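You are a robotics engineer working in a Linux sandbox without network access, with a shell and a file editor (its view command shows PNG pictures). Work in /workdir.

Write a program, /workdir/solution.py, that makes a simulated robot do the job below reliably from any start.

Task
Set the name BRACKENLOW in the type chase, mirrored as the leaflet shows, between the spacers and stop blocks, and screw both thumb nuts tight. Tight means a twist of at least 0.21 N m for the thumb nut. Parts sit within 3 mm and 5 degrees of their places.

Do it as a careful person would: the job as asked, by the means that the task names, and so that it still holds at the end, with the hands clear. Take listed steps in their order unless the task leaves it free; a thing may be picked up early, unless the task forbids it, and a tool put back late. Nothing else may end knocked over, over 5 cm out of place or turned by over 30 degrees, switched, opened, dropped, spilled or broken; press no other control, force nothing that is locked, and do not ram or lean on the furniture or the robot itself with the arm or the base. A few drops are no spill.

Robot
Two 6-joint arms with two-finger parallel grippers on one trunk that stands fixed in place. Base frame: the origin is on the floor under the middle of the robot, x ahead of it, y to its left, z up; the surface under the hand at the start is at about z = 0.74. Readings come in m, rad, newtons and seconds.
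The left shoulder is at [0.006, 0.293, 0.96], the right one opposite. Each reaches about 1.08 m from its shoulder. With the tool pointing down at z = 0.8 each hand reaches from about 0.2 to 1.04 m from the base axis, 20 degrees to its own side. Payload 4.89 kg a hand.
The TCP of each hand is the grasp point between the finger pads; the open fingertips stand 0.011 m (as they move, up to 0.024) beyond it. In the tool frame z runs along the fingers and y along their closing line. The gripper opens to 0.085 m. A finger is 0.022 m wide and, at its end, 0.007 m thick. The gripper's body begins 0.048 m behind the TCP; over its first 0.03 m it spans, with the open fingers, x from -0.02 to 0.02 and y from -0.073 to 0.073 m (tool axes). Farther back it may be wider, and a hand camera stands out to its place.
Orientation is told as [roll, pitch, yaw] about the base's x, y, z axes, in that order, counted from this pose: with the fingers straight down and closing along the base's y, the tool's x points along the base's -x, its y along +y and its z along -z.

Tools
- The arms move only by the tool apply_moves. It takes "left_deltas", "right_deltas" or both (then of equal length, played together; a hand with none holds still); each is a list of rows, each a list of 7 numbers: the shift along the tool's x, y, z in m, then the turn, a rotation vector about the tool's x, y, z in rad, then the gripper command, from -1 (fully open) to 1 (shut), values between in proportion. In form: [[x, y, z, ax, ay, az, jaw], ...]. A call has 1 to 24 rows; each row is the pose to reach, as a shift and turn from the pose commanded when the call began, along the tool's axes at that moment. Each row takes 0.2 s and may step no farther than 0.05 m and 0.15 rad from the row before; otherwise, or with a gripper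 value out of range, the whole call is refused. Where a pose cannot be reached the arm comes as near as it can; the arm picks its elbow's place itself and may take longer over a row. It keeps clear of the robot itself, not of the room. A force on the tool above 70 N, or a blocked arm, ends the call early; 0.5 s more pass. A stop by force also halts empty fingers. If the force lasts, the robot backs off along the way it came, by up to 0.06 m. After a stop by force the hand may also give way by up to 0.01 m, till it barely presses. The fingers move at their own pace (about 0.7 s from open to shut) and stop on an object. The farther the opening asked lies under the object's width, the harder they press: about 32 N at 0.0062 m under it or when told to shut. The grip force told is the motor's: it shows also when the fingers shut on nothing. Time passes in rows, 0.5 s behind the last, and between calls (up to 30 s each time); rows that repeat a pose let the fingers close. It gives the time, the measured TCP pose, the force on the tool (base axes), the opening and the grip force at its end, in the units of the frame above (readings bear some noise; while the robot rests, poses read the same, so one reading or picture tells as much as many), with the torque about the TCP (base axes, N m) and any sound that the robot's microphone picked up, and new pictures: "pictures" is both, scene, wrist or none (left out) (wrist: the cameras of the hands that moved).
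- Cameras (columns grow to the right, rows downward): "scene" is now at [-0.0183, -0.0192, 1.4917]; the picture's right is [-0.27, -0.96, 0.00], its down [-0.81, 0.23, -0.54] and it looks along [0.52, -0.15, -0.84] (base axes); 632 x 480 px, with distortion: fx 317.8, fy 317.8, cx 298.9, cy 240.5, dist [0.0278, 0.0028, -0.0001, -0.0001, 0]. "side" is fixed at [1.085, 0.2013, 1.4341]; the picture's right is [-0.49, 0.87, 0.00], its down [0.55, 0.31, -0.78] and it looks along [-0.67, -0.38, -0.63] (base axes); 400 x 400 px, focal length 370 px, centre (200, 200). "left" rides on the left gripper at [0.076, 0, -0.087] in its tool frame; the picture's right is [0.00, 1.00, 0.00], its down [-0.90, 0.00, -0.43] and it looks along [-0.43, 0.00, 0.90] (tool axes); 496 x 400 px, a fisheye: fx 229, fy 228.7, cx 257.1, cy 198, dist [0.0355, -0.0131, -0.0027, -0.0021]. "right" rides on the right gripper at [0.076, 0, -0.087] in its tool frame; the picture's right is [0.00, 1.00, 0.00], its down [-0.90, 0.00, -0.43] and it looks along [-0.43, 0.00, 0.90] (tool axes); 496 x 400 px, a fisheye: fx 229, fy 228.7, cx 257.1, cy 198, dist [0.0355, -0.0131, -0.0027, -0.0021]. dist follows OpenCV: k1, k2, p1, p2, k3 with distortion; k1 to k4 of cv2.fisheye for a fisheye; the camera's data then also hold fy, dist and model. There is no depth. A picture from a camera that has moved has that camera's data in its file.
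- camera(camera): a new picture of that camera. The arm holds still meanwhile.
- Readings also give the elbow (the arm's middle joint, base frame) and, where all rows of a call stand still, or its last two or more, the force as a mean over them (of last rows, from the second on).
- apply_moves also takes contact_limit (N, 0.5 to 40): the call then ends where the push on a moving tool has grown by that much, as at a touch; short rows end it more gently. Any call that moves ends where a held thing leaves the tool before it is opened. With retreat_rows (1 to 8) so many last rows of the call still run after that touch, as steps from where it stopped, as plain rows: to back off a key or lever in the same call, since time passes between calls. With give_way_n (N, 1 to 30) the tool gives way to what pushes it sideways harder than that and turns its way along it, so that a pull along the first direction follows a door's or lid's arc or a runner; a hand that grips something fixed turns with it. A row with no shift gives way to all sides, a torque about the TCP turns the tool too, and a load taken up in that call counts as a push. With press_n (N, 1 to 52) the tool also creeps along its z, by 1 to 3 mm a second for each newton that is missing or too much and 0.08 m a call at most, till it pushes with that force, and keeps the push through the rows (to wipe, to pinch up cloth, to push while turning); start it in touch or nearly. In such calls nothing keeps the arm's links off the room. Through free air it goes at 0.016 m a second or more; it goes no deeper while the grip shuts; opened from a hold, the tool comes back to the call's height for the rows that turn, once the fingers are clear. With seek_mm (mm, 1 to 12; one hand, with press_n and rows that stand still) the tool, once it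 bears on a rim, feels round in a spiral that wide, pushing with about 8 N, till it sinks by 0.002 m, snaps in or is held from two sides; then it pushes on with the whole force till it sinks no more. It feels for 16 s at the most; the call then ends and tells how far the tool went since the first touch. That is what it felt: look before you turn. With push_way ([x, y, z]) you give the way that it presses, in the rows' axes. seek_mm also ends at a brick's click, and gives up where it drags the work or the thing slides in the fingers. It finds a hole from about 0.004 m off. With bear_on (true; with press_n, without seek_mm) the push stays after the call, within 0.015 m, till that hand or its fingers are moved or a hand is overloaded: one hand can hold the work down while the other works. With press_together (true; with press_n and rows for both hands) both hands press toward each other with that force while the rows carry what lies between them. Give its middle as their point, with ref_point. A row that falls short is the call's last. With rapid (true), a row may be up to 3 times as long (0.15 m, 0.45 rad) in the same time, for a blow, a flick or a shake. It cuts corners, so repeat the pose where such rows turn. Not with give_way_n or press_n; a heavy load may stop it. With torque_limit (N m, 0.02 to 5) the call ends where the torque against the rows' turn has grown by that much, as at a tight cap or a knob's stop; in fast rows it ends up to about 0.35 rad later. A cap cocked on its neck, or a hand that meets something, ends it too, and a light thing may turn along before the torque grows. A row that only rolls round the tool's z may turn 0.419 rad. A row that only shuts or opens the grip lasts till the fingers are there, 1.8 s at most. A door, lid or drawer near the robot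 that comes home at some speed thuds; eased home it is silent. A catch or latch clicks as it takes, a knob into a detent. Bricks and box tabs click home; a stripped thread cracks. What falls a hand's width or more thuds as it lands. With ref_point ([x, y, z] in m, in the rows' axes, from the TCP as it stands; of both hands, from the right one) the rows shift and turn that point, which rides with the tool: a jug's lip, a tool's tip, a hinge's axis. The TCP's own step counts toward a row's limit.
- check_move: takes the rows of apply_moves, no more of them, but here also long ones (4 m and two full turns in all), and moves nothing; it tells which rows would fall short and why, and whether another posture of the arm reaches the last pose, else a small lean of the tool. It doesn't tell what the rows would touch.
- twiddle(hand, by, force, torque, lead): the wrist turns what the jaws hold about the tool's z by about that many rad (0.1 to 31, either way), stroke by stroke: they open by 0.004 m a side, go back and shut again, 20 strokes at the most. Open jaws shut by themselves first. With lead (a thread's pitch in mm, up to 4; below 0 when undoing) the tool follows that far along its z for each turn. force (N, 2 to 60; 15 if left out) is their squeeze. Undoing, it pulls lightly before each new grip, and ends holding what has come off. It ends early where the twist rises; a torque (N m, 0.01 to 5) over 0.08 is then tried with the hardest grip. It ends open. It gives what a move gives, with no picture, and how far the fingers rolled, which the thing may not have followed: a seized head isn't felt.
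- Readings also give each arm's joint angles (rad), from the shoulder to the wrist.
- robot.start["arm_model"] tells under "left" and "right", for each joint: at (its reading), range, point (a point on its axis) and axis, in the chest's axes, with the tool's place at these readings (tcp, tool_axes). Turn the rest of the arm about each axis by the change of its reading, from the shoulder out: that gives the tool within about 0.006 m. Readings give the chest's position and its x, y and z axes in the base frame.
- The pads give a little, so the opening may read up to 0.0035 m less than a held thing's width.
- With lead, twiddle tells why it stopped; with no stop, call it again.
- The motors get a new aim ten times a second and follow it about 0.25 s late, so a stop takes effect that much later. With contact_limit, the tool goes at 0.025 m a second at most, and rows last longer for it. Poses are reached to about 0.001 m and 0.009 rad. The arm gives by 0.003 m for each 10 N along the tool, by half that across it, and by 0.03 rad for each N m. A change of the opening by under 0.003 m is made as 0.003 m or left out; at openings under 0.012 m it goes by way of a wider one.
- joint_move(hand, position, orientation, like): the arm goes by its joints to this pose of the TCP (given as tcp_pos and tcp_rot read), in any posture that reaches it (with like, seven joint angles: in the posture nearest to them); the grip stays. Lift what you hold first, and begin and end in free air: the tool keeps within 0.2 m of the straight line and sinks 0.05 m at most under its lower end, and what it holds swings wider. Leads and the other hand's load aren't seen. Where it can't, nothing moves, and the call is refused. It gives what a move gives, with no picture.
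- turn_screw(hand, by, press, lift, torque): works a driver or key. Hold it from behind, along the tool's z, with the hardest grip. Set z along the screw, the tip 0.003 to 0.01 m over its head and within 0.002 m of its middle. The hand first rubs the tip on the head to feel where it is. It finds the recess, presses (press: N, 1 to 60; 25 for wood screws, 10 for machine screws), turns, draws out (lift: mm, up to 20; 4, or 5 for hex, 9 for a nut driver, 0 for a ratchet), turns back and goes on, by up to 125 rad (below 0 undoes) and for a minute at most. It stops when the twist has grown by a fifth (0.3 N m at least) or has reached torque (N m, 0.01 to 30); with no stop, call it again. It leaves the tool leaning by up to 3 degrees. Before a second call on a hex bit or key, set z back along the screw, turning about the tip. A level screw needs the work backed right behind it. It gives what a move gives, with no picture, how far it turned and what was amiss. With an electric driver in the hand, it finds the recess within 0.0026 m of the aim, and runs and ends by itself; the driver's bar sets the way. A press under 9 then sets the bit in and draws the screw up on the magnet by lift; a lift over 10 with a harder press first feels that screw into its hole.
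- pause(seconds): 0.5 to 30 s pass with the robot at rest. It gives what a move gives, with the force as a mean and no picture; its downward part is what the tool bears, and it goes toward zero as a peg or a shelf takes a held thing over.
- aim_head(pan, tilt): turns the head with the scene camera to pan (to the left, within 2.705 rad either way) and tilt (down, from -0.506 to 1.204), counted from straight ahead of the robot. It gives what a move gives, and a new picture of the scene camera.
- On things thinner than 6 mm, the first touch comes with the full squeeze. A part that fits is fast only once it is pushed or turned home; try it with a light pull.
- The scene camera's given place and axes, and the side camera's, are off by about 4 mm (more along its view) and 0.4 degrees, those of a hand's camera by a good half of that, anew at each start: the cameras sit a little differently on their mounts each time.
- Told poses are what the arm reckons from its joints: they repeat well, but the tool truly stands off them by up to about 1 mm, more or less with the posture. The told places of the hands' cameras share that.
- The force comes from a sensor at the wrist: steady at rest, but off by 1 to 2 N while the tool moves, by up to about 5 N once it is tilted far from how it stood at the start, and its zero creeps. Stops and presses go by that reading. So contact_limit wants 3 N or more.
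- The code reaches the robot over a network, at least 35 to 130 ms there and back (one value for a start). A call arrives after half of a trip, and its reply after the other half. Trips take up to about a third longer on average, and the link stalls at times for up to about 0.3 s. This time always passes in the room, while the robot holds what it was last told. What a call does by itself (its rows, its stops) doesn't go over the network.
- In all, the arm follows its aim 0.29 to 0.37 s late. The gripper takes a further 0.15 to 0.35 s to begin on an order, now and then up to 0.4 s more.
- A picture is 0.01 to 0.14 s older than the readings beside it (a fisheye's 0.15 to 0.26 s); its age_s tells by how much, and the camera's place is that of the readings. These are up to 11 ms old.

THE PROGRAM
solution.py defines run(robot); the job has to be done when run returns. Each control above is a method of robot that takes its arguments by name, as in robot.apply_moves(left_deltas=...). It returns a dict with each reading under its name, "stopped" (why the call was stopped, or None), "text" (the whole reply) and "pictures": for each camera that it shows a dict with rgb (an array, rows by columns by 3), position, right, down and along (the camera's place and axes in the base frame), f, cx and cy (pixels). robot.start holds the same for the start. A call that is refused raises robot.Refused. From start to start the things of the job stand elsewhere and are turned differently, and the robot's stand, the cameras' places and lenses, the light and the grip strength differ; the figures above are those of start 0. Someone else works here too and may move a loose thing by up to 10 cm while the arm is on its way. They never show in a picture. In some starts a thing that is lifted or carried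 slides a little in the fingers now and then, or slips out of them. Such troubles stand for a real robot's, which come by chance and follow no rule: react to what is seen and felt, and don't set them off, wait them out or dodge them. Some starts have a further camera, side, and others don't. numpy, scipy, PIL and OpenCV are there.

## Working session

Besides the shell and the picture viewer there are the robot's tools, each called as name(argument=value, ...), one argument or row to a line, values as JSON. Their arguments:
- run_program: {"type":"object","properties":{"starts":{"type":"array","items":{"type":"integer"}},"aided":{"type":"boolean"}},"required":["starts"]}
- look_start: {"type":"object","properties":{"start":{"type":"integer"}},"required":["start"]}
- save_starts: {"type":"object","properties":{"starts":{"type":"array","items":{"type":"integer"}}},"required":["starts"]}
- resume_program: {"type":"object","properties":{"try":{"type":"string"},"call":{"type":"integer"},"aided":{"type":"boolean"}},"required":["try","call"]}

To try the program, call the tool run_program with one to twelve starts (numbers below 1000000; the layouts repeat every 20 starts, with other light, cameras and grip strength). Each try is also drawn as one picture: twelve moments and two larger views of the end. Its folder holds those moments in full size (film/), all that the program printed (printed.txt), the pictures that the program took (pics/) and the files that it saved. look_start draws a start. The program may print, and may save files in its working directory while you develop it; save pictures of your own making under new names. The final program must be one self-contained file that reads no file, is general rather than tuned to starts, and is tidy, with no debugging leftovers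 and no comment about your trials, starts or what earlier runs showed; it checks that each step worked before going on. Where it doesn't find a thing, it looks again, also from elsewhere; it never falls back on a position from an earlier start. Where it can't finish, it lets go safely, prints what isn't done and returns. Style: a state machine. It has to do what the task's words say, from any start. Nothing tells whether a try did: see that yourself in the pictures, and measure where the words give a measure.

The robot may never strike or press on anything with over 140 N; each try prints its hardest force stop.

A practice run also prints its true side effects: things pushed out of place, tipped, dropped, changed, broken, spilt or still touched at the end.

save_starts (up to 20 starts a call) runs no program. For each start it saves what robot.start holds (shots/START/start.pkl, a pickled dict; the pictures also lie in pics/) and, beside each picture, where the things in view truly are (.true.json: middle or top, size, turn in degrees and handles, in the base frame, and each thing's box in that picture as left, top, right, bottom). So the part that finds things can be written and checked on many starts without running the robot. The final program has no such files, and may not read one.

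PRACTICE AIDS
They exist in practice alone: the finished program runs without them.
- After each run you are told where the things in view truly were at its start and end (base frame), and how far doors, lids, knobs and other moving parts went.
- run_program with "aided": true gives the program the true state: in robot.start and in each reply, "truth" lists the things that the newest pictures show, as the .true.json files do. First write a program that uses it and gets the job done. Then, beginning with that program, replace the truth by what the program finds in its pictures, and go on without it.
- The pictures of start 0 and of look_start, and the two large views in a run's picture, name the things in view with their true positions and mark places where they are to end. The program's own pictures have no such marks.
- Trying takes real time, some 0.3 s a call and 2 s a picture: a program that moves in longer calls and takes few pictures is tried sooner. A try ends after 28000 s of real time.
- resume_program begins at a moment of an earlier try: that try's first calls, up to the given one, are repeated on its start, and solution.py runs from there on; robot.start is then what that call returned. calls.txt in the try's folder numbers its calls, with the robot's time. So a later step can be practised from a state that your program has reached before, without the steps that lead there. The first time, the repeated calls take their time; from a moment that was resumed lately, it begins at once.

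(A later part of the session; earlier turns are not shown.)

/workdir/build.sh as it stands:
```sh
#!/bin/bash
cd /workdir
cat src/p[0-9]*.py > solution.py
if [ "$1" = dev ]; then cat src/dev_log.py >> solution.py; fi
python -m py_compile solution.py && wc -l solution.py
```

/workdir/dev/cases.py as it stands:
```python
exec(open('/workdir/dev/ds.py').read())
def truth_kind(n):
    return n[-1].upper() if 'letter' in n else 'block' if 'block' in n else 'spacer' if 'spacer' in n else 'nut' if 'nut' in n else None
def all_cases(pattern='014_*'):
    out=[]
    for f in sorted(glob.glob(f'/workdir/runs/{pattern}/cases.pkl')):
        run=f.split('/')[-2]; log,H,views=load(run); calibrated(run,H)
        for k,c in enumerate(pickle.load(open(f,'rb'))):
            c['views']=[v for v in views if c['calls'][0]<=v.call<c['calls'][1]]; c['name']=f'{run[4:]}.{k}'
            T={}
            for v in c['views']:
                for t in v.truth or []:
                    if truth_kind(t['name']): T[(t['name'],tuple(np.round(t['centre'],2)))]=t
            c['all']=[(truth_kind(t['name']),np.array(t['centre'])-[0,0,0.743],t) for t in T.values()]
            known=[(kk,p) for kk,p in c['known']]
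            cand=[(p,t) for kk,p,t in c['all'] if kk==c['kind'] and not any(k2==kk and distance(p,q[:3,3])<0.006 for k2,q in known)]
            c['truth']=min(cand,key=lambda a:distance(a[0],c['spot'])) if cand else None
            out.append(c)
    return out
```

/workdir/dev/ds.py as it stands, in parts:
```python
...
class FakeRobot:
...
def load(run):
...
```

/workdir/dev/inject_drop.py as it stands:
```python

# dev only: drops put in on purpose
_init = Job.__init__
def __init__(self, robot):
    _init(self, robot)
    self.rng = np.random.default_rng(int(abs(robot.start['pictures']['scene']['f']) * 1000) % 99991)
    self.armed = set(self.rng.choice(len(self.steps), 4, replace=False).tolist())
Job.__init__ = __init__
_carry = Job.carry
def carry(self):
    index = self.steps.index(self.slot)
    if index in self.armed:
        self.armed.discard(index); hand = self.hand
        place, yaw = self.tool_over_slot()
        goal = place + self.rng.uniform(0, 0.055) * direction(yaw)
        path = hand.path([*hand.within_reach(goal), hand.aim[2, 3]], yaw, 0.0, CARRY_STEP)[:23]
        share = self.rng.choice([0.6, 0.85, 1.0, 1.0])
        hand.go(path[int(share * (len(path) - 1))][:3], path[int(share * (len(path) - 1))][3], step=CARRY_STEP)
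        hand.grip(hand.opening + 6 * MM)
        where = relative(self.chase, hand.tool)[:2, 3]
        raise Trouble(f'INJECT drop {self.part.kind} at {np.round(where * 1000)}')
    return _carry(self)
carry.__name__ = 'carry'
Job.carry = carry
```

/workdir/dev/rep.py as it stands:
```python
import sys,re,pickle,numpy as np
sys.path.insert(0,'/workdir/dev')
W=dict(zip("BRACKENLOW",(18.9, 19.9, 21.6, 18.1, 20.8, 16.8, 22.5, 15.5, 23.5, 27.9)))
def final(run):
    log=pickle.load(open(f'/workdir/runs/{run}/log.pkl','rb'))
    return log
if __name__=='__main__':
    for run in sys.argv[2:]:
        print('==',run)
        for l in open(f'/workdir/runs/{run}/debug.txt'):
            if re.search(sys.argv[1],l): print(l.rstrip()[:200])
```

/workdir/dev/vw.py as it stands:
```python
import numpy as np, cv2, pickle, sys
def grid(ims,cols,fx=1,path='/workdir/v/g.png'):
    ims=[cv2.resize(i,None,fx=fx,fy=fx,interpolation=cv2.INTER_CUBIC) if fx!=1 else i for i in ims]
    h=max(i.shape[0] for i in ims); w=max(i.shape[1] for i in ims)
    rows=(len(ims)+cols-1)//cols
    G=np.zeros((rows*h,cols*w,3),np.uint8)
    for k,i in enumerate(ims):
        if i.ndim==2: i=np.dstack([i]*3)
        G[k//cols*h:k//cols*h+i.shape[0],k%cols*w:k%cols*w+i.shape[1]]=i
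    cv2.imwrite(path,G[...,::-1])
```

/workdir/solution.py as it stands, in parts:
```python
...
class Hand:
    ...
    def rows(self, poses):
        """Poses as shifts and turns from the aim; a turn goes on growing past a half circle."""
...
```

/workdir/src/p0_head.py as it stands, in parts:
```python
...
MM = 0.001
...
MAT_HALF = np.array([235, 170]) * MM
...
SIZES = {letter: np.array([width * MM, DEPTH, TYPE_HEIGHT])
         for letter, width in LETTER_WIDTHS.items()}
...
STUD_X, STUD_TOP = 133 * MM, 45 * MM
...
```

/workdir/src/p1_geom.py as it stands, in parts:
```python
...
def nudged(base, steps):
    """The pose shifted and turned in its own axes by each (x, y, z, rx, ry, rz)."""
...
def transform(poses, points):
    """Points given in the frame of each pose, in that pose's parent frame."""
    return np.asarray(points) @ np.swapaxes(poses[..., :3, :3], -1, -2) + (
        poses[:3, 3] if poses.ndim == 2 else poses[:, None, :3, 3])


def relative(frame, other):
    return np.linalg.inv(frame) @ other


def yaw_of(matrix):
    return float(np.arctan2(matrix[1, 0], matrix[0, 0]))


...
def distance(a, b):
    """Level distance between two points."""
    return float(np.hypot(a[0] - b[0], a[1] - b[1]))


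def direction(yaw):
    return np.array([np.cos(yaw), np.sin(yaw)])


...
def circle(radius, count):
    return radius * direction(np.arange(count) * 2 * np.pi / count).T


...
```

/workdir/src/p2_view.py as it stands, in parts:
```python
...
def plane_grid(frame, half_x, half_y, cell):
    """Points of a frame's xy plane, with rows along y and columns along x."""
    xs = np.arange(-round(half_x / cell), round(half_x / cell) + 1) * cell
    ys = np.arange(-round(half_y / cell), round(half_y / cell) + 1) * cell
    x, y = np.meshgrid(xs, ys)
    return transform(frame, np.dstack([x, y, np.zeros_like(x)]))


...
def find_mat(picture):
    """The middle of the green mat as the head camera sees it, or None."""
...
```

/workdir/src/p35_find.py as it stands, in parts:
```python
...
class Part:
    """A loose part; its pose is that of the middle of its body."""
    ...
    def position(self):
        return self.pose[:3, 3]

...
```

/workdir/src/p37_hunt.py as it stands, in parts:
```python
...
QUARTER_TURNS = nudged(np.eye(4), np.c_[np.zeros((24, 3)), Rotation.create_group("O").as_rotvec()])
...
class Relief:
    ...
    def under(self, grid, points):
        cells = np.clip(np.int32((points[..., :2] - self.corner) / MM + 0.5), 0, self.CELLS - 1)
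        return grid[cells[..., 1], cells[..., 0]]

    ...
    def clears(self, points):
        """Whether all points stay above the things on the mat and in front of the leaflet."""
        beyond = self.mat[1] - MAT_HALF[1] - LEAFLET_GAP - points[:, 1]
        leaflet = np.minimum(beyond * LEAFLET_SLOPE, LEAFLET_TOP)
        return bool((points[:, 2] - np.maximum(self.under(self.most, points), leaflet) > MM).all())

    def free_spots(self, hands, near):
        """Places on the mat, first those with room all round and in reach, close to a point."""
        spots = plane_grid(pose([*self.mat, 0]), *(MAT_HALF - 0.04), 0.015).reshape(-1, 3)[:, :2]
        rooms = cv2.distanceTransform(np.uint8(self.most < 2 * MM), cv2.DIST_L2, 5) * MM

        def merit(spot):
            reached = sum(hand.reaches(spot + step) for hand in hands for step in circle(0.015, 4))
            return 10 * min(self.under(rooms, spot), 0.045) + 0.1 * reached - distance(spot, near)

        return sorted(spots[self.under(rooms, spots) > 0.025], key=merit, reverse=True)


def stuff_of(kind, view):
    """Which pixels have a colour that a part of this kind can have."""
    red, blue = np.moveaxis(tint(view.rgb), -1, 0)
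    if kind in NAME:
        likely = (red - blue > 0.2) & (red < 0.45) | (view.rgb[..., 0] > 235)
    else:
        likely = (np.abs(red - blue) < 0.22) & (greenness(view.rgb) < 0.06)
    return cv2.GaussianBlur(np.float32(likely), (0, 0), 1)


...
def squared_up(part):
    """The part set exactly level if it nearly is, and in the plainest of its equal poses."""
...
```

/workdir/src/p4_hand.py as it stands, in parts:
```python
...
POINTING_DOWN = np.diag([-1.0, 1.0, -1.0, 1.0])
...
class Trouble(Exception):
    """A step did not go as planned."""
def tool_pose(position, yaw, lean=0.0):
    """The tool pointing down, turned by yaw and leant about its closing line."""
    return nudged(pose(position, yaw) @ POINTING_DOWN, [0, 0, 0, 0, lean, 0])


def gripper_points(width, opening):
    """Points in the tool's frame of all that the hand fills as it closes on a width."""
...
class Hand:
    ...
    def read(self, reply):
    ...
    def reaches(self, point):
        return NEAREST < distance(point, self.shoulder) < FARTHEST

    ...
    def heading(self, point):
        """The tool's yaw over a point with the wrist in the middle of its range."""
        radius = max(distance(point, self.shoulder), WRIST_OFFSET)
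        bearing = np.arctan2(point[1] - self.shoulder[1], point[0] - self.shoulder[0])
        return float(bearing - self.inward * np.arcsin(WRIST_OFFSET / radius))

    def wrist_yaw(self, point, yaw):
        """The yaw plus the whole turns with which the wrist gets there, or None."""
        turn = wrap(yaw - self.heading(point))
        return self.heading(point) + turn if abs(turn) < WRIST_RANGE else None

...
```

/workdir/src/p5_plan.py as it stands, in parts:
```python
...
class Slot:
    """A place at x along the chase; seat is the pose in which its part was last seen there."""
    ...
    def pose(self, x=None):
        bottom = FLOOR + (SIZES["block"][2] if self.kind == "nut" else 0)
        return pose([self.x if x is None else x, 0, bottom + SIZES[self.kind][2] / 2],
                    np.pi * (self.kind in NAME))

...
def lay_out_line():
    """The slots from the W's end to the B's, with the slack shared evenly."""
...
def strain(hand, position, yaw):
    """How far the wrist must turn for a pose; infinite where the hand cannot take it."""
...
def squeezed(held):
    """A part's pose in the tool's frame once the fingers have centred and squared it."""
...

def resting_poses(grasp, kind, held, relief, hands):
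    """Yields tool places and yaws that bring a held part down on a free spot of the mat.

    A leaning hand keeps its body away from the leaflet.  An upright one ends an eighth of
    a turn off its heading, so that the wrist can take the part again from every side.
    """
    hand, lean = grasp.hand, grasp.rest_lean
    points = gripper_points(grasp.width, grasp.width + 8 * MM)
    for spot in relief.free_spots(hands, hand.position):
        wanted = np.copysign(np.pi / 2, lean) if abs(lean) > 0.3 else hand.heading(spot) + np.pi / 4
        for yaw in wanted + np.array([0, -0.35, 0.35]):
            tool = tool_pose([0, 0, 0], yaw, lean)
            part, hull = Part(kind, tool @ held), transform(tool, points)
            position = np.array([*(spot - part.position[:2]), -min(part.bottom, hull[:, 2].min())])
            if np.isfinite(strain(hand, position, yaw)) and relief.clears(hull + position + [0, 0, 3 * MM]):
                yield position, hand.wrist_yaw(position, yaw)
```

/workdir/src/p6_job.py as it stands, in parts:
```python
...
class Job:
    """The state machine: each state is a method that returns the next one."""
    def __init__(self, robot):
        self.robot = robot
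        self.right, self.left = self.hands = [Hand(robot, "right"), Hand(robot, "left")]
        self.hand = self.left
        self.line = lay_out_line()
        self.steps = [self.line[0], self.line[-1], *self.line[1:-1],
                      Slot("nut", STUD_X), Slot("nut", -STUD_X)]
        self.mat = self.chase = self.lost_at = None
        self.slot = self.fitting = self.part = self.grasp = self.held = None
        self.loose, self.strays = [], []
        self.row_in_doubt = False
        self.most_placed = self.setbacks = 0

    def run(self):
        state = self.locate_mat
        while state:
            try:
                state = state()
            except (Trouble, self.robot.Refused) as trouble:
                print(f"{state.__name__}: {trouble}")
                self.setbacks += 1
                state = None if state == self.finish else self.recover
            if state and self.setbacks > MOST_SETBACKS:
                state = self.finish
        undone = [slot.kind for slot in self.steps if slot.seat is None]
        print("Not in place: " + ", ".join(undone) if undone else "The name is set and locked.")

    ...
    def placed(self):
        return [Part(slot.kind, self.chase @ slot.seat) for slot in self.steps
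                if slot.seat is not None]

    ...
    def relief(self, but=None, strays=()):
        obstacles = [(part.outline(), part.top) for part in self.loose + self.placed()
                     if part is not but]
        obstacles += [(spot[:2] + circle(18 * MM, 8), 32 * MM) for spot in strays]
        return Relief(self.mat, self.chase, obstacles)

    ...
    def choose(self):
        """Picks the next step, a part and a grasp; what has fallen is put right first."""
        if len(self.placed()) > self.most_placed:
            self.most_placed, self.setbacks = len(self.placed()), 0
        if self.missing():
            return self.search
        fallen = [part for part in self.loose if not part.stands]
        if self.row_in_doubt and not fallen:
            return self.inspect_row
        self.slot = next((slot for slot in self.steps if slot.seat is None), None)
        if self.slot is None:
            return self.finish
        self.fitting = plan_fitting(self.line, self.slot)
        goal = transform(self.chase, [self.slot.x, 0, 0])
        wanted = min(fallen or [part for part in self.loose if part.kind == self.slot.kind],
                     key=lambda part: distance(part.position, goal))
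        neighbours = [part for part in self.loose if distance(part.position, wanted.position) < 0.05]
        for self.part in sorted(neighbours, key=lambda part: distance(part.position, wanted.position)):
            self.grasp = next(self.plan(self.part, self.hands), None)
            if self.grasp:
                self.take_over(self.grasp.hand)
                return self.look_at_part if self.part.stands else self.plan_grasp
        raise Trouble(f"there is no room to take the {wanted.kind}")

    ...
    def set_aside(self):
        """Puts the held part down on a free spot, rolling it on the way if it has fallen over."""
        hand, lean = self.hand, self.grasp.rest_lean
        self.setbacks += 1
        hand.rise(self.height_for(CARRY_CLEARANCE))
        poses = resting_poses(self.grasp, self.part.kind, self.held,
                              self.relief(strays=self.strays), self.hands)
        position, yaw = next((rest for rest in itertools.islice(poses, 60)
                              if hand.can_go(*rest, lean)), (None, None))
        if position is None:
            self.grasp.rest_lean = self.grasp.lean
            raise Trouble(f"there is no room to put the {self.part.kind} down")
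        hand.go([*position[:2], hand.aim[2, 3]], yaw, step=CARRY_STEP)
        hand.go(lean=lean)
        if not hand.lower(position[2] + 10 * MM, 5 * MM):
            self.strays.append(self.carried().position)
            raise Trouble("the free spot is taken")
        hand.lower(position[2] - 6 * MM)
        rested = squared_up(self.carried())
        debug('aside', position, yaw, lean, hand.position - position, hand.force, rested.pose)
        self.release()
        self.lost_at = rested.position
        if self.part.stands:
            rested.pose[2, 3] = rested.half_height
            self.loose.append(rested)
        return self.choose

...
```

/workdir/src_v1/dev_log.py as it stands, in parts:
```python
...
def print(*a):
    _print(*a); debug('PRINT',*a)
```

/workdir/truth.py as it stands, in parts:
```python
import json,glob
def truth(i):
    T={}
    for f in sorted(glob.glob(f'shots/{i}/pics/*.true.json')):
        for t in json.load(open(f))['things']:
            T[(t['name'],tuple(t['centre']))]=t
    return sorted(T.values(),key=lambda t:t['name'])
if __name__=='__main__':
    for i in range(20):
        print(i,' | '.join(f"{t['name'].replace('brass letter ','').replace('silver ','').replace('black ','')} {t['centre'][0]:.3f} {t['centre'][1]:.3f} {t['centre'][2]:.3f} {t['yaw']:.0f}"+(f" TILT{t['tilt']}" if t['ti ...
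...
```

```bash
cd /workdir && python dev/rep.py '.' 023_start8 | cut -c1-420 | head -48; cat dev/t17.py
```

```text
== 023_start8
#13 rough 1.3612 [445.9 -298.7 20.0 | 0 0 4]
#13 found [('nut', [0.634, -0.325]), ('N', [0.354, -0.147]), ('A', [0.255, -0.271]), ('W', [0.446, -0.167]), ('O', [0.576, -0.23]), ('K', [0.642, -0.207]), ('E', [0.29, -0.183]), ('R', [0.502, -0.141]
#25 calibrated right 0.1164 0.7426 [2.5 1.7 -8.3 | -5 2 5]
#25 rough 1.5321 [444.9 -294.6 20.0 | 0 0 3]
#25 found [('nut', [0.634, -0.323]), ('N', [0.352, -0.142]), ('O', [0.574, -0.228]), ('A', [0.254, -0.266]), ('K', [0.642, -0.204]), ('W', [0.443, -0.163]), ('block', [0.337, -0.371]), ('R', [0.502, -
#27 look block 0.5624 [0.3 -0.6 0.0 | 0 0 -18]
#33 grip 0.0320 0.0320 [-0.5, -0.2, 1.7] [-0.0002, 0.0002, -0.0003] False 0.0000 0.0000 2.6640
#39 aside [0.4658, -0.2311, 0.0347] 0.9176 0.0000 [-0.0001, 0.0003, -0.0] [-0.1, 0.3, 0.9] [465.8 -230.5 12.0 | 0 -0 2491]
#42 look block 0.5360 [-0.5 0.6 0.0 | -0 0 -8]
#48 grip 0.0252 0.0250 [-0.8, -0.2, 1.0] [0.0002, 0.0, -0.0005] True 0.0000 0.0000 0.2547
#51 PRINT carry: INJECT drop block at [136.  14.]
#61 rough 1.5007 [444.0 -295.6 20.0 | 0 0 -3]
#61 still nut 0.8132 [-0.5 -0.1 0.0 | 0 0 0]
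#61 still N 0.9586 [-0.0 -0.2 0.0 | 0 0 6]
#61 still O 0.9820 [2.4 -2.6 0.0 | 0 0 26]
#61 still A 0.9641 [-0.1 -0.0 0.0 | 0 0 7]
#61 still K 0.9730 [0.3 0.3 0.0 | 0 0 -2]
#61 still W 0.9865 [-0.1 0.0 0.0 | 0 0 -1]
#61 still block 0.6119 [-0.1 0.0 0.0 | 0 0 11]
#61 still R 0.9517 [-0.0 0.3 0.0 | 0 0 -0]
#61 still B 0.9719 [0.0 0.1 0.0 | 0 0 -5]
#61 still E 0.9585 [-0.0 0.1 0.0 | 0 0 5]
#61 still C 0.9380 [0.1 0.1 0.0 | 0 0 -42]
#61 still L 0.9798 [0.3 0.1 0.0 | 0 0 2]
#61 still nut 0.6595 [0.0 0.6 0.0 | 0 0 0]
#61 still spacer 0.7365 [-0.3 -0.9 0.0 | 0 0 -15]
#61 still spacer 0.5491 [-0.1 0.1 0.0 | 0 0 -11]
#61 found [('nut', [0.634, -0.323]), ('N', [0.352, -0.142]), ('A', [0.254, -0.266]), ('K', [0.642, -0.204]), ('W', [0.443, -0.163]), ('block', [0.337, -0.371]), ('R', [0.502, -0.136]), ('B', [0.51, -0
#69 hunt [0.5803, -0.2814, 0.0902] O 0.6248 [572.7 -225.0 11.7 | 0 0 -220]
#77 hunt [0.5803, -0.2814, 0.0902] O 0.6266 [572.8 -225.0 11.7 | 0 0 2924]
#85 grip 0.0320 0.0320 [-0.8, 0.7, 1.9] [0.0001, -0.0, 0.0001] False -0.5000 1.0000 6.0218
#94 aside [0.6378, -0.2272, 0.0258] 1.2208 1.0000 [0.0, 0.0002, 0.0001] [-2.5, 0.1, 2.2] [631.1 -245.5 12.0 | -0 -0 2793]
#105 hunt [0.6311, -0.2455, 0.012] block 0.6936 [631.4 -244.7 12.0 | 0 0 -355]
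#106 look block 0.4681 [-0.3 0.1 -0.0 | 0 -0 -28]
#112 grip 0.0320 0.0320 [1.1, 0.1, 1.2] [0.0002, -0.0001, 0.0003] False 0.0000 0.0000 2.6422
#118 aside [0.6309, -0.2459, 0.0353] 0.8551 0.0000 [0.0002, 0.0001, -0.0003] [0.3, 0.5, 1.2] [631.1 -245.8 12.0 | -0 0 -717]
#121 look block 0.5438 [0.1 -0.1 0.0 | 0 0 -28]
#127 grip 0.0320 0.0320 [1.1, 0.1, 1.7] [-0.0005, -0.0003, 0.0002] False 0.0000 0.0000 2.5347
#133 aside [0.6306, -0.2462, 0.0352] 0.8551 0.0000 [0.0007, 0.0004, -0.0] [-0.3, 0.7, 1.0] [631.7 -245.4 12.0 | -0 -0 -718]
#136 look block 0.5460 [-0.1 -0.5 0.0 | -0 -0 -13]
#142 grip 0.0320 0.0320 [0.2, 0.4, 1.0] [-0.0, -0.0006, -0.0002] False 0.0000 0.0000 2.5389
#148 aside [0.6307, -0.2461, 0.0348] 0.8551 0.0000 [-0.0002, -0.0004, 0.0001] [0.3, 1.0, 1.4] [630.8 -246.2 12.0 | -0 0 -718]
#151 look block 0.5479 [-0.2 -0.3 0.0 | 0 0 -13]
#157 grip 0.0320 0.0320 [-0.1, 0.6, 0.9] [0.0001, 0.0004, -0.0002] False 0.0000 0.0000 2.5391
#163 aside [0.6312, -0.2456, 0.0348] 0.8551 0.0000 [0.0005, 0.0002, 0.0004] [1.0, 0.3, 0.6] [631.5 -245.6 12.0 | 0 0 -718]
#166 look block 0.5291 [0.1 0.5 -0.0 | 0 -0 -17]
#172 grip 0.0320 0.0320 [0.5, 0.7, 1.0] [-0.0, 0.0, -0.0] False 0.0000 0.0000 2.5374
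exec(open('/workdir/dev/cases.py').read())
def debug(*a): pass
for i in range(20):
    st=pickle.load(open(f'shots/{i}/start.pkl','rb')); job=Job(FakeRobot(st))
    job.mat=find_mat(st['pictures']['scene']); T=truth(i); out=[]
    for t in T:
        c=np.array(t['centre'])
        if t['name']=='type chase':
            y=np.radians(t['yaw']+180); job.chase=pose([*(c[:2]+0.053*direction(y+np.pi/2)),0],y)
        elif truth_kind(t['name']):
            k=truth_kind(t['name']); job.loose.append(Part(k,pose([*c[:2],SIZES[k][2]/2],np.radians(t['yaw']))))
    if sum(p.kind=='nut' for p in job.loose)<2: job.loose.append(Part('nut',pose([*(job.mat+[-0.18,-0.11]),0.0075])))
    t0=time.process_time()
    for slot in job.steps:
        job.slot=slot; job.fitting=plan_fitting(job.line,slot); goal=transform(job.chase,[slot.x,0,0])
        ps=[p for p in job.loose if p.kind==slot.kind]
        if not ps: out.append(slot.kind+'?'); slot.seat=slot.pose(); continue
        part=min(ps,key=lambda p:distance(p.position,goal)); g=next(job.plan(part,job.hands),None)
        if g is None: out.append(slot.kind+':NONE')
        elif not g.direct or g.hand.side=='left' or g.opening-g.width<0.009:
            out.append(f"{slot.kind}:{g.hand.side[0]}{'' if g.direct else ' side c%.1f l%.1f'%(g.cost,g.lean)} p{(g.opening-g.width)*500:.1f}")
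            if not g.direct:
                held=squeezed(relative(tool_pose(g.position,g.yaw,g.lean),part.pose)); g.hand.position=g.position
                r=next(resting_poses(g,part.kind,held,job.relief(but=part),job.hands),None); out[-1]+=f' ->{r and r[0][:2].round(2)}'
        job.loose.remove(part); slot.seat=slot.pose()
    print(i,job.mat.round(3),' | '.join(out),f'{time.process_time()-t0:.1f}s')
```

View /workdir/runs/023_start8/film.png

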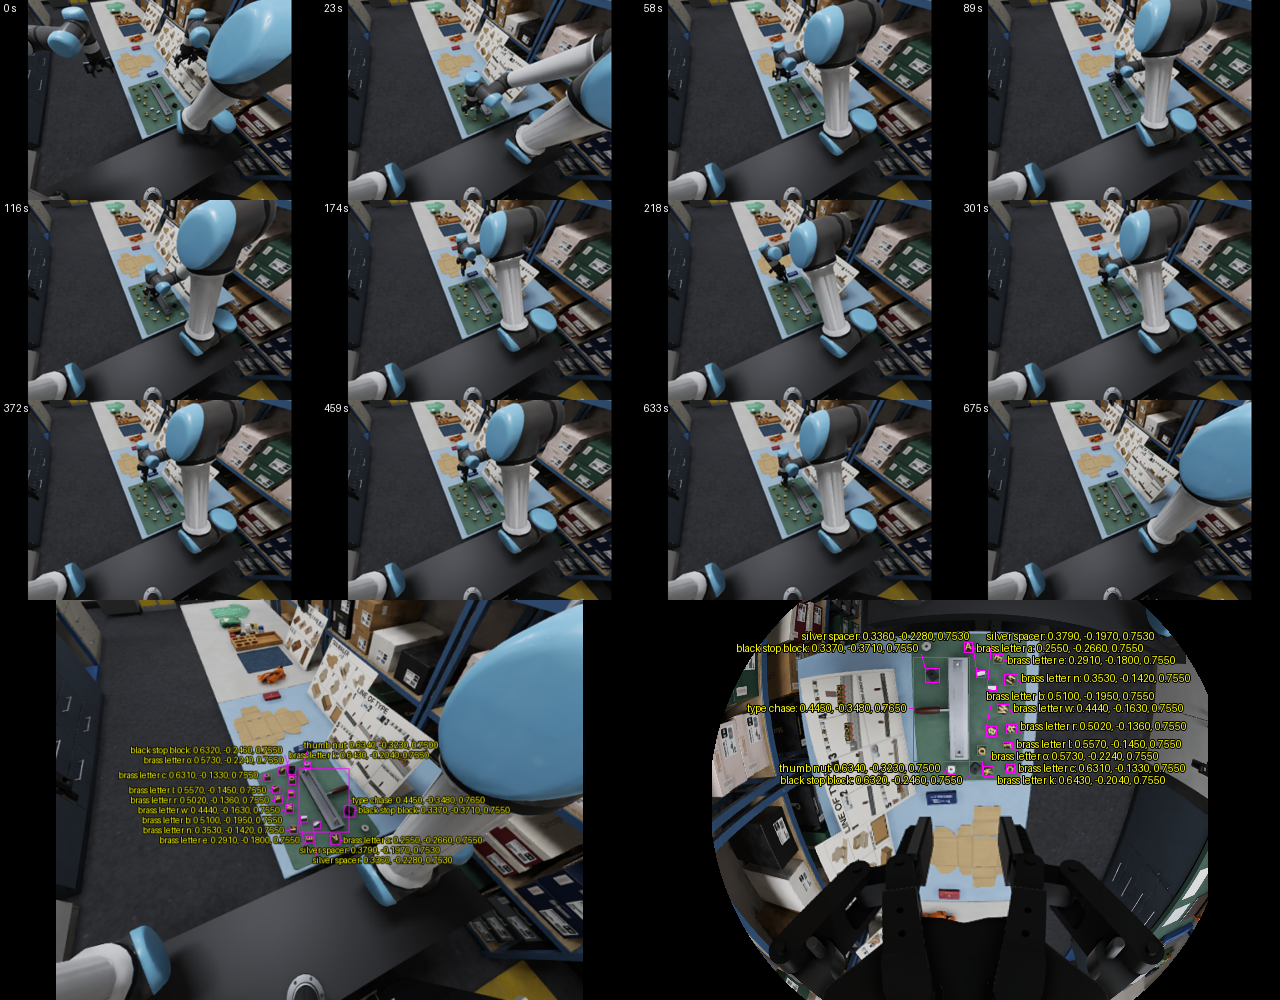

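```bash
cd /workdir && python - <<'E'
p='src/p37_hunt.py'; s=open(p).read()
old=s[s.index('    def free_spots'):s.index('def stuff_of')]
new='''    def free_spots(self, hands, near, tried=()):
        """Places on the mat, first those that are roomy, in reach, untried and near a point."""
        spots = plane_grid(pose([*self.mat, 0]), *(MAT_HALF - 0.04), 0.01).reshape(-1, 3)[:, :2]
        rooms = cv2.distanceTransform(np.uint8(self.most < 2 * MM), cv2.DIST_L2, 5) * MM

        def merit(spot):
            room = np.interp(self.under(rooms, spot), [0.025, 0.037, 0.045], [0, 0.5, 0.6])
            reached = sum(hand.reaches(spot + step) for hand in hands for step in circle(0.015, 4))
            repeats = sum(distance(spot, other) < 0.025 for other in tried)
            return room + 0.1 * reached - 0.1 * repeats ** 2 - distance(spot, near)

        return sorted(spots[self.under(rooms, spots) > 0.025], key=merit, reverse=True)


'''
s=s.replace(old,new); open(p,'w').write(s)

p='src/p5_plan.py'; s=open(p).read()
s=s.replace('''def resting_poses(grasp, kind, held, relief, hands):
    """Yields tool places and yaws that bring a held part down on a free spot of the mat.
''','''def resting_poses(grasp, kind, held, relief, spots):
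    """Yields tool places and yaws that bring a held part down on one of the spots.
''').replace('for spot in relief.free_spots(hands, hand.position):','for spot in spots:')
open(p,'w').write(s)

p='src/p6_job.py'; s=open(p).read()
s=s.replace('''        self.loose, self.strays = [], []
''','''        self.loose, self.strays, self.tried_spots = [], [], []
''')
s=s.replace('''            self.most_placed, self.setbacks = len(self.placed()), 0
''','''            self.most_placed, self.setbacks = len(self.placed()), 0
            self.hands, self.tried_spots = [self.right, self.left], []
''')
s=s.replace('''        self.setbacks += 1
        return self.choose

    def pick''','''        self.hands.reverse()
        raise Trouble(f"the {self.hand.side} arm does not get to the {self.part.kind}")

    def pick''')
s=s.replace('''        poses = resting_poses(self.grasp, self.part.kind, self.held,
                              self.relief(strays=self.strays), self.hands)
''','''        relief = self.relief(strays=self.strays)
        spots = relief.free_spots(self.hands, hand.position, self.tried_spots)
        poses = resting_poses(self.grasp, self.part.kind, self.held, relief, spots)
''')
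s=s.replace('''        self.lost_at = rested.position
''','''        self.lost_at = rested.position
        self.tried_spots.append(rested.position)
''')
open(p,'w').write(s)
E
./build.sh dev
for r in 023_start12 023_start16 023_start14; do python - $r <<'E'
import pickle,sys
log=pickle.load(open(f'/workdir/runs/{sys.argv[1]}/log.pkl','rb'))
t=[e['reply']['text'][:140] for e in log if e['name']=='check_move']
print(sys.argv[1],len(t),[x for x in t if 'fall short' in x][:3], sum('fall short' in x for x in t))
E
done
python dev/rep.py 'PRINT|aside|hunt' 023_start12 023_start16 023_start14 | cut -c1-150; cat dev/cases.py | head -40
```

```text
1746 solution.py
023_start12 26 [] 0
023_start16 29 [] 0
023_start14 27 [] 0
== 023_start12
#121 PRINT carry: INJECT drop L at [73.  0.]
#139 hunt [0.514, -0.1796, 0.0894] L 0.3250 [516.9 -179.4 39.1 | 603 1486 -603]
#147 hunt [0.4674, -0.1829, 0.0] L 0.3073 [512.5 -178.5 39.4 | 92 1569 -92]
#155 hunt [0.5736, -0.175, 0.0] L 0.3151 [533.6 -178.6 38.6 | -1185 -1224 -1185]
#163 hunt [0.54, -0.2528, 0.02] L 0.6842 [540.3 -255.2 7.8 | -1243 1187 1243]
#179 aside [0.53, -0.2591, 0.0259] 1.9208 1.0000 [0.0006, 0.001, -0.0004] [0.2, 1.6, 0.4] [537.6 -277.4 11.7 | 0 0 -1223]
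#191 hunt [0.5376, -0.2774, 0.0117] L 0.6212 [537.2 -277.2 11.7 | -0 -0 -1241]
#219 PRINT carry: INJECT drop N at [52. -0.]
#237 hunt [0.4933, -0.1817, 0.0892] N 0.2298 [507.5 -181.1 42.9 | 1263 -1174 1263]
#245 hunt [0.4674, -0.1829, 0.0] N 0.2165 [503.9 -180.6 42.7 | -1276 1165 1276]
#253 hunt [0.5204, -0.179, 0.0] N 0.2441 [512.2 -180.5 43.3 | -1234 1193 1235]
#261 hunt [0.489, -0.2513, 0.02] N 0.6825 [487.8 -252.5 11.3 | -906 1374 906]
#277 aside [0.507, -0.2597, 0.0247] 1.5708 1.0000 [-0.0004, -0.0005, 0.0013] [-0.2, 2.4, 2.0] [506.4 -278.8 11.7 | 0 0 -1577]
#288 hunt [0.5064, -0.2788, 0.0117] N 0.6234 [506.4 -277.7 11.7 | -0 -0 -1578]
#317 PRINT carry: INJECT drop E at [26.  0.]
#335 hunt [0.4665, -0.1833, 0.0896] E 0.3118 [494.4 -181.1 39.9 | 1794 -689 1794]
#343 hunt [0.4143, -0.1871, 0.0] E 0.2430 [448.3 -184.9 24.1 | -6 419 63]
#351 hunt [0.5204, -0.1793, 0.0] E 0.3253 [488.2 -182.7 39.7 | -1139 -1253 -1139]
#359 hunt [0.4545, -0.1043, 0.02] E 0.6740 [453.6 -105.1 12.5 | -11 2216 -2216]
#374 aside [0.447, -0.0789, 0.0249] 1.5708 1.0000 [-0.0001, -0.0002, -0.0001] [-0.1, 1.9, 2.1] [446.9 -98.5 11.7 | 0 -0 3141]
#385 hunt [0.4469, -0.0985, 0.0117] E 0.6291 [447.0 -97.6 11.7 | 0 -0 3131]
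#446 PRINT carry: INJECT drop A at [-36.  74.]
#464 hunt [0.3997, -0.1143, 0.0903] A 0.6054 [395.4 -118.1 11.7 | -0 0 3134]
#606 PRINT The name is set and locked.
#606 PRINT cpu 91.7000
== 023_start16
#35 PRINT carry: INJECT drop block at [122. -26.]
#53 hunt [0.5678, -0.2204, 0.0896] block 0.6617 [568.5 -218.0 30.0 | 0 0 -2942]
#66 aside [0.5606, -0.2754, 0.0347] 0.8073 -0.0000 [-0.0001, -0.0004, 0.0003] [0.5, -0.7, 0.7] [560.9 -275.3 12.0 | 0 0 -770]
#76 hunt [0.5609, -0.2753, 0.012] block 0.6516 [561.1 -275.2 12.0 | 0 -0 2374]
#163 PRINT pick: the part has slipped out of the right hand
#181 hunt [0.5791, -0.0412, 0.0894] L 0.6234 [582.6 -39.8 11.7 | 0 0 -2824]
#242 PRINT carry: INJECT drop K at [28. -0.]
#260 hunt [0.4727, -0.195, 0.0898] K 0.5776 [475.7 -194.8 43.1 | 0 -0 3073]
#273 aside [0.4711, -0.1097, 0.0346] 1.1683 -0.0000 [-0.0004, -0.0003, -0.0] [0.8, -0.4, -0.8] [470.6 -110.4 11.7 | -0 -0 -1973]
#283 hunt [0.4706, -0.1104, 0.0117] K 0.6192 [470.7 -110.4 11.7 | -0 0 -1969]
#344 PRINT carry: INJECT drop R at [ 0. 66.]
#362 hunt [0.445, -0.128, 0.0902] R 0.6354 [447.6 -108.1 12.5 | 18 2213 2213]
#379 aside [0.441, -0.0754, 0.025] 1.5708 1.0000 [-0.0, -0.0004, -0.0008] [1.4, -1.3, 2.2] [441.0 -95.4 11.7 | 0 -0 -2]
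#390 hunt [0.441, -0.0954, 0.0117] R 0.6163 [441.1 -95.1 11.7 | -0 0 1]
#439 PRINT carry: INJECT drop spacer at [-73.   0.]
#457 hunt [0.372, -0.1945, 0.0897] spacer 0.6344 [366.4 -194.6 41.3 | -0 -0 -3108]
#470 aside [0.366, -0.275, 0.031] 0.8211 -0.0000 [0.0, 0.0001, 0.0001] [0.2, 0.1, -1.7] [366.0 -274.8 9.9 | 0 0 -2318]
#480 hunt [0.366, -0.2748, 0.0099] spacer 0.5610 [365.7 -275.1 9.9 | -0 0 -2330]
#575 PRINT The name is set and locked.
#575 PRINT cpu 57.0000
== 023_start14
#36 PRINT carry: INJECT drop block at [163.  -1.]
#54 hunt [0.6094, -0.1705, 0.0903] block 0.6767 [648.3 -203.4 12.0 | 0 -0 -1926]
#112 PRINT carry: INJECT drop W at [92.  0.]
#130 hunt [0.5381, -0.1711, 0.0896] W 0.6615 [533.5 -193.5 30.6 | -42 -2202 2202]
#146 aside [0.505, -0.2296, 0.0252] 1.5708 1.0000 [0.0, -0.0002, 0.0001] [1.4, 1.5, 1.3] [504.9 -248.9 11.7 | 0 -0 3139]
#157 hunt [0.5049, -0.2489, 0.0117] W 0.6070 [505.1 -248.9 11.7 | 0 -0 -3128]
#267 PRINT carry: INJECT drop C at [30. 22.]
#285 hunt [0.4762, -0.1512, 0.0894] C 0.3333 [455.4 -174.1 40.6 | -1244 1186 1244]
#293 hunt [0.4731, -0.173, 0.0] C 0.3128 [458.1 -176.6 40.6 | -1651 -847 -1651]
#301 hunt [0.5263, -0.1719, 0.0] C 0.3015 [515.5 -174.6 40.4 | -514 1509 514]
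#309 hunt [0.508, -0.1002, 0.02] C 0.6733 [507.1 -100.1 12.5 | 1487 -598 -598]
#324 aside [0.475, -0.0038, 0.0248] 1.5708 1.0000 [-0.0002, -0.0, -0.0007] [2.1, 0.1, 1.4] [475.0 -23.7 11.7 | 0 0 11]
#335 hunt [0.475, -0.0237, 0.0117] C 0.6066 [474.6 -22.7 11.7 | -0 -0 -3139]
#413 PRINT pick: the part has slipped out of the right hand
#431 hunt [0.4425, -0.0692, 0.09] spacer 0.5690 [435.1 -71.5 9.9 | 0 -0 235]
#445 PRINT carry: INJECT drop spacer at [-79.   0.]
#463 hunt [0.3678, -0.1748, 0.0904] spacer 0.6414 [359.7 -175.9 41.3 | 0 -0 2997]
#476 aside [0.3701, -0.2485, 0.0307] 0.9020 -0.0000 [-0.0001, 0.0002, 0.0004] [0.8, -1.2, 0.9] [369.9 -248.4 9.9 | -0 0 -2241]
#486 hunt [0.3699, -0.2484, 0.0099] spacer 0.5521 [369.8 -248.4 9.9 | -0 0 891]
#579 PRINT The name is set and locked.
#579 PRINT cpu 66.0000
exec(open('/workdir/dev/ds.py').read())
def truth_kind(n):
    return n[-1].upper() if 'letter' in n else 'block' if 'block' in n else 'spacer' if 'spacer' in n else 'nut' if 'nut' in n else None
def all_cases(pattern='014_*'):
    out=[]
    for f in sorted(glob.glob(f'/workdir/runs/{pattern}/cases.pkl')):
        run=f.split('/')[-2]; log,H,views=load(run); calibrated(run,H)
        for k,c in enumerate(pickle.load(open(f,'rb'))):
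            c['views']=[v for v in views if c['calls'][0]<=v.call<c['calls'][1]]; c['name']=f'{run[4:]}.{k}'
            T={}
            for v in c['views']:
                for t in v.truth or []:
                    if truth_kind(t['name']): T[(t['name'],tuple(np.round(t['centre'],2)))]=t
            c['all']=[(truth_kind(t['name']),np.array(t['centre'])-[0,0,0.743],t) for t in T.values()]
            known=[(kk,p) for kk,p in c['known']]
            cand=[(p,t) for kk,p,t in c['all'] if kk==c['kind'] and not any(k2==kk and distance(p,q[:3,3])<0.006 for k2,q in known)]
            c['truth']=min(cand,key=lambda a:distance(a[0],c['spot'])) if cand else None
            out.append(c)
    return out
```

```bash
cd /workdir && cat dev/ds.py | head -40; cat > dev/t21.py <<'E'
# offline: drop the current part anywhere, any way up; count the re-handlings till a direct grasp
exec(open('/workdir/dev/cases.py').read())
def debug(*a): pass
import sys,collections
rng=np.random.default_rng(int(sys.argv[1])); hist=collections.Counter()
def scene(i):
    st=pickle.load(open(f'shots/{i}/start.pkl','rb')); job=Job(FakeRobot(st))
    job.mat=find_mat(st['pictures']['scene'])
    for t in truth(i):
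        c=np.array(t['centre'])
        if t['name']=='type chase':
            y=np.radians(t['yaw']+180); job.chase=pose([*(c[:2]+0.053*direction(y+np.pi/2)),0],y)
        elif truth_kind(t['name']):
            k=truth_kind(t['name']); job.loose.append(Part(k,pose([*c[:2],SIZES[k][2]/2],np.radians(t['yaw']))))
    if sum(p.kind=='nut' for p in job.loose)<2: job.loose.append(Part('nut',pose([*(job.mat+[-0.18,-0.11]),0.0075])))
    return job
for i in range(20):
  base=scene(i)
  for rep in range(int(sys.argv[2])):
    job=copy.copy(base); job.loose=[copy.deepcopy(p) for p in base.loose]
    job.line=lay_out_line(); job.steps=[job.line[0],job.line[-1],*job.line[1:-1],Slot('nut',STUD_X),Slot('nut',-STUD_X)]
    job.tried_spots=[]; n=int(rng.choice([0,0,1,1,2,3,4,5,6,8,10,12,13,14,15])); ok=True
    for slot in job.steps[:n+1]:
        goal=transform(job.chase,[slot.x,0,0]); ps=[p for p in job.loose if p.kind==slot.kind]
        part=min(ps,key=lambda p:distance(p.position,goal)) if ps else None
        if part: job.loose.remove(part)
        if slot is not job.steps[n]: slot.seat=slot.pose()
    kind=slot.kind; relief=job.relief()
    while True:
        fr=pose([*(job.mat+rng.uniform(-1,1,2)*(MAT_HALF-0.015)),0],rng.uniform(0,6.28))
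        if rng.random()<0.6: fr=fr@(QUARTER_TURNS[rng.integers(24)] if kind!='nut' else nudged(np.eye(4),[0,0,0,np.pi,0,0]))
        p=Part(kind,fr); fr[2,3]=p.half_height
        pts=transform(fr,np.array(list(itertools.product(np.linspace(-.5,.5,7),repeat=3)))*SIZES[kind])
        if relief.under(relief.most,pts).max()<0.002: break
    job.loose.append(squared_up(p)); job.take_over=lambda h:None; job.most_placed=99; job.missing=lambda:[]
    trail=[]
    for count in range(15):
        try: job.choose()
        except Trouble as e: trail.append(str(e)); count=99; break
        g,part=job.grasp,job.part
        if g.direct and part.kind==kind: break
        tool=tool_pose(g.position,g.yaw,g.lean); held=squeezed(relative(tool,part.pose)); job.loose.remove(part)
        relief=job.relief(); spots=relief.free_spots(job.hands,g.position,job.tried_spots)
        r=next(resting_poses(g,part.kind,held,relief,spots),None)
        if r is None:
            trail.append('norest'); g.rest_lean=g.lean; r=next(resting_poses(g,part.kind,held,relief,spots),None)
            if r is None: count=98; break
        q=squared_up(Part(part.kind,tool_pose(*r,g.rest_lean)@held)); 
        up=np.abs(q.pose[2,:3]).argmax(); v=q.pose[:3,up]
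        q.pose[:3,:3]=Rotation.align_vectors([[0,0,np.sign(v[2])]],[v])[0].as_matrix()@q.pose[:3,:3]; q.pose[2,3]=q.half_height; q=squared_up(q)
        job.loose.append(q); job.tried_spots.append(q.position)
        trail.append(f"{part.kind}{g.hand.side[0]} {np.round(part.position[:2]-job.mat,2)} c{g.cost:.0f} z{q.pose[2,2]:.0f}")
    hist[count]+=1
    if count>4: print(i,n,kind,np.round(p.position[:2]-job.mat,3),count,trail[:8],flush=True)
print(sorted(hist.items()))
E
time timeout 560 python dev/t21.py 0 10
```

```text
import pickle,sys,numpy as np,cv2,glob,time
sys.path.insert(0,'/workdir'); sys.path.insert(0,'/workdir/dev')
from vw import grid
from truth import truth
import os; os.chdir('/workdir')
for f in sorted(glob.glob('/workdir/src/p[0-9]*.py')): exec(compile(open(f).read(),f,'exec'))
class FakeRobot:
    def __init__(s,start): s.start=start
def load(run):
    log=pickle.load(open(f'/workdir/runs/{run}/log.pkl','rb'))
    rb=FakeRobot(log[0]['reply']); H={s:Hand(rb,s) for s in ('right','left')}
    views=[]
    for i,e in enumerate(log[1:],1):
        r=e['reply']
        for s in H:
            if s in r.get('pictures',{}):
                H[s].read(r); v=View(r['pictures'][s],H[s]); v.call=i; v.raw=r['pictures'][s]['rgb']; v.truth=r.get('truth'); views.append(v)
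    return log,H,views
import re
def calibrated(run,H):
    for l in open(f'/workdir/runs/{run}/debug.txt'):
        m=re.match(r'#\d+ calibrated (\w+) \S+ (\S+) \[(.*)\]',l)
        if m: H[m[1]].mount=nudged(CAMERA_MOUNT,np.array(m[3].replace('|','').split(),float)*1e-3); H[m[1]].mat_height=float(m[2])
def surveys(views):
    out=[]
    for i in range(len(views)-7):
        vs=views[i:i+8]
        if all(abs(v.tool[2,3]-SURVEY_HEIGHT)<0.006 for v in vs) and vs[-1].call-vs[0].call<=8: out.append(vs)
    return out
def draw(v,parts,fx=2,colour=(255,0,0)):
    im=cv2.resize(v.raw,None,fx=fx,fy=fx,interpolation=cv2.INTER_CUBIC)
    for part in parts:
        for p in v.project(transform(part.pose,SOLIDS[part.kind].points)):
            if np.abs(p).max()<2000: cv2.circle(im,tuple(np.int32(p*fx+(fx-1)/2+0.5)),1,colour,-1)
    return im
0 6 N [-0.042 -0.093] 14 ['Nr [-0.04 -0.09] c22 z0', 'Nr [-0.07 -0.1 ] c23 z0', 'Nr [-0.09 -0.12] c23 z0', 'Nr [-0.11 -0.1 ] c23 z0', 'Nr [-0.12 -0.13] c23 z0', 'Nr [-0.06 -0.13] c23 z0', 'Nr [ 0.06 -0.13] c23 z0', 'Nr [ 0.08 -0.11] c23 z0']
6 4 O [-0.105 -0.151] 5 ['Or [-0.1  -0.15] c42 z-1', 'Or [-0.1  -0.13] c26 z-0', 'Or [-0.08 -0.11] c22 z-0', 'Or [-0.11 -0.1 ] c23 z-0', 'Or [-0.11 -0.1 ] c6 z1']
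[(0, 87), (1, 68), (2, 31), (3, 6), (4, 6), (5, 1), (14, 1)]
real	0m23.549s
user	0m23.404s
sys	0m0.267s
```

```bash
cd /workdir && python - <<'E'
p='src/p5_plan.py'; s=open(p).read()
old=s[s.index('def resting_poses'):]
new='''def resting_yaw(grasp, held, spot):
    """The tool's yaw for putting a part down so that it is easy to take again.

    A leaning hand keeps its body away from the leaflet, and a lying part is turned so that
    the hand can do so next time.  Else the hand ends an eighth of a turn off its heading,
    where the wrist can get at every side.
    """
    if abs(grasp.rest_lean) > 0.3:
        return np.copysign(np.pi / 2, grasp.rest_lean)
    up = (POINTING_DOWN @ held)[:3, [2]]
    return np.pi / 2 - yaw_of(up) if abs(up[2, 0]) < 0.5 else grasp.hand.heading(spot) + np.pi / 4


def resting_poses(grasp, kind, held, relief, spots):
    """Yields tool places and yaws that bring a held part down on one of the spots."""
    hand = grasp.hand
    points = gripper_points(grasp.width, grasp.width + 8 * MM)
    for spot, turn in itertools.product(spots, (0, -0.35, 0.35)):
        yaw = resting_yaw(grasp, held, spot) + turn
        tool = tool_pose([0, 0, 0], yaw, grasp.rest_lean)
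        part, hull = Part(kind, tool @ held), transform(tool, points)
        position = np.array([*(spot - part.position[:2]), -min(part.bottom, hull[:, 2].min())])
        roomy = relief.clears(hull + position + [0, 0, 3 * MM])
        if roomy and np.isfinite(strain(hand, position, yaw)):
            yield position, hand.wrist_yaw(position, yaw)
'''
s=s.replace(old,new); open(p,'w').write(s)
E
time timeout 570 python dev/t21.py 0 100
```

```text
1 14 nut [ 0.028 -0.117] 99 ['there is no room to take the nut']
5 15 nut [ 0.194 -0.13 ] 5 ['nutr [ 0.19 -0.13] c43 z-1', 'nutr [ 0.15 -0.11] c43 z-1', 'nutr [ 0.12 -0.11] c28 z-0', 'nutr [ 0.08 -0.12] c22 z-0', 'nutr [ 0.06 -0.1 ] c6 z1']
6 2 spacer [ 0.008 -0.131] 99 ['there is no room to take the spacer']
12 13 spacer [-0.037 -0.07 ] 99 ['there is no room to take the spacer']
14 5 L [ 0.192 -0.138] 5 ['Lr [ 0.19 -0.14] c42 z-1', 'Lr [ 0.12 -0.12] c43 z-1', 'Lr [ 0.1 -0.1] c26 z-0', 'Lr [ 0.08 -0.12] c22 z-0', 'Lr [ 0.06 -0.1 ] c8 z1']
18 5 L [-0.016 -0.143] 99 ['there is no room to take the L']
[(0, 815), (1, 769), (2, 327), (3, 75), (4, 8), (5, 2), (99, 4)]
real	3m19.718s
user	3m12.965s
sys	0m0.619s
```

```bash
cd /workdir && ./build.sh dev && cat dev/inject_drop.py >> solution.py
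```

```text
1755 solution.py
```

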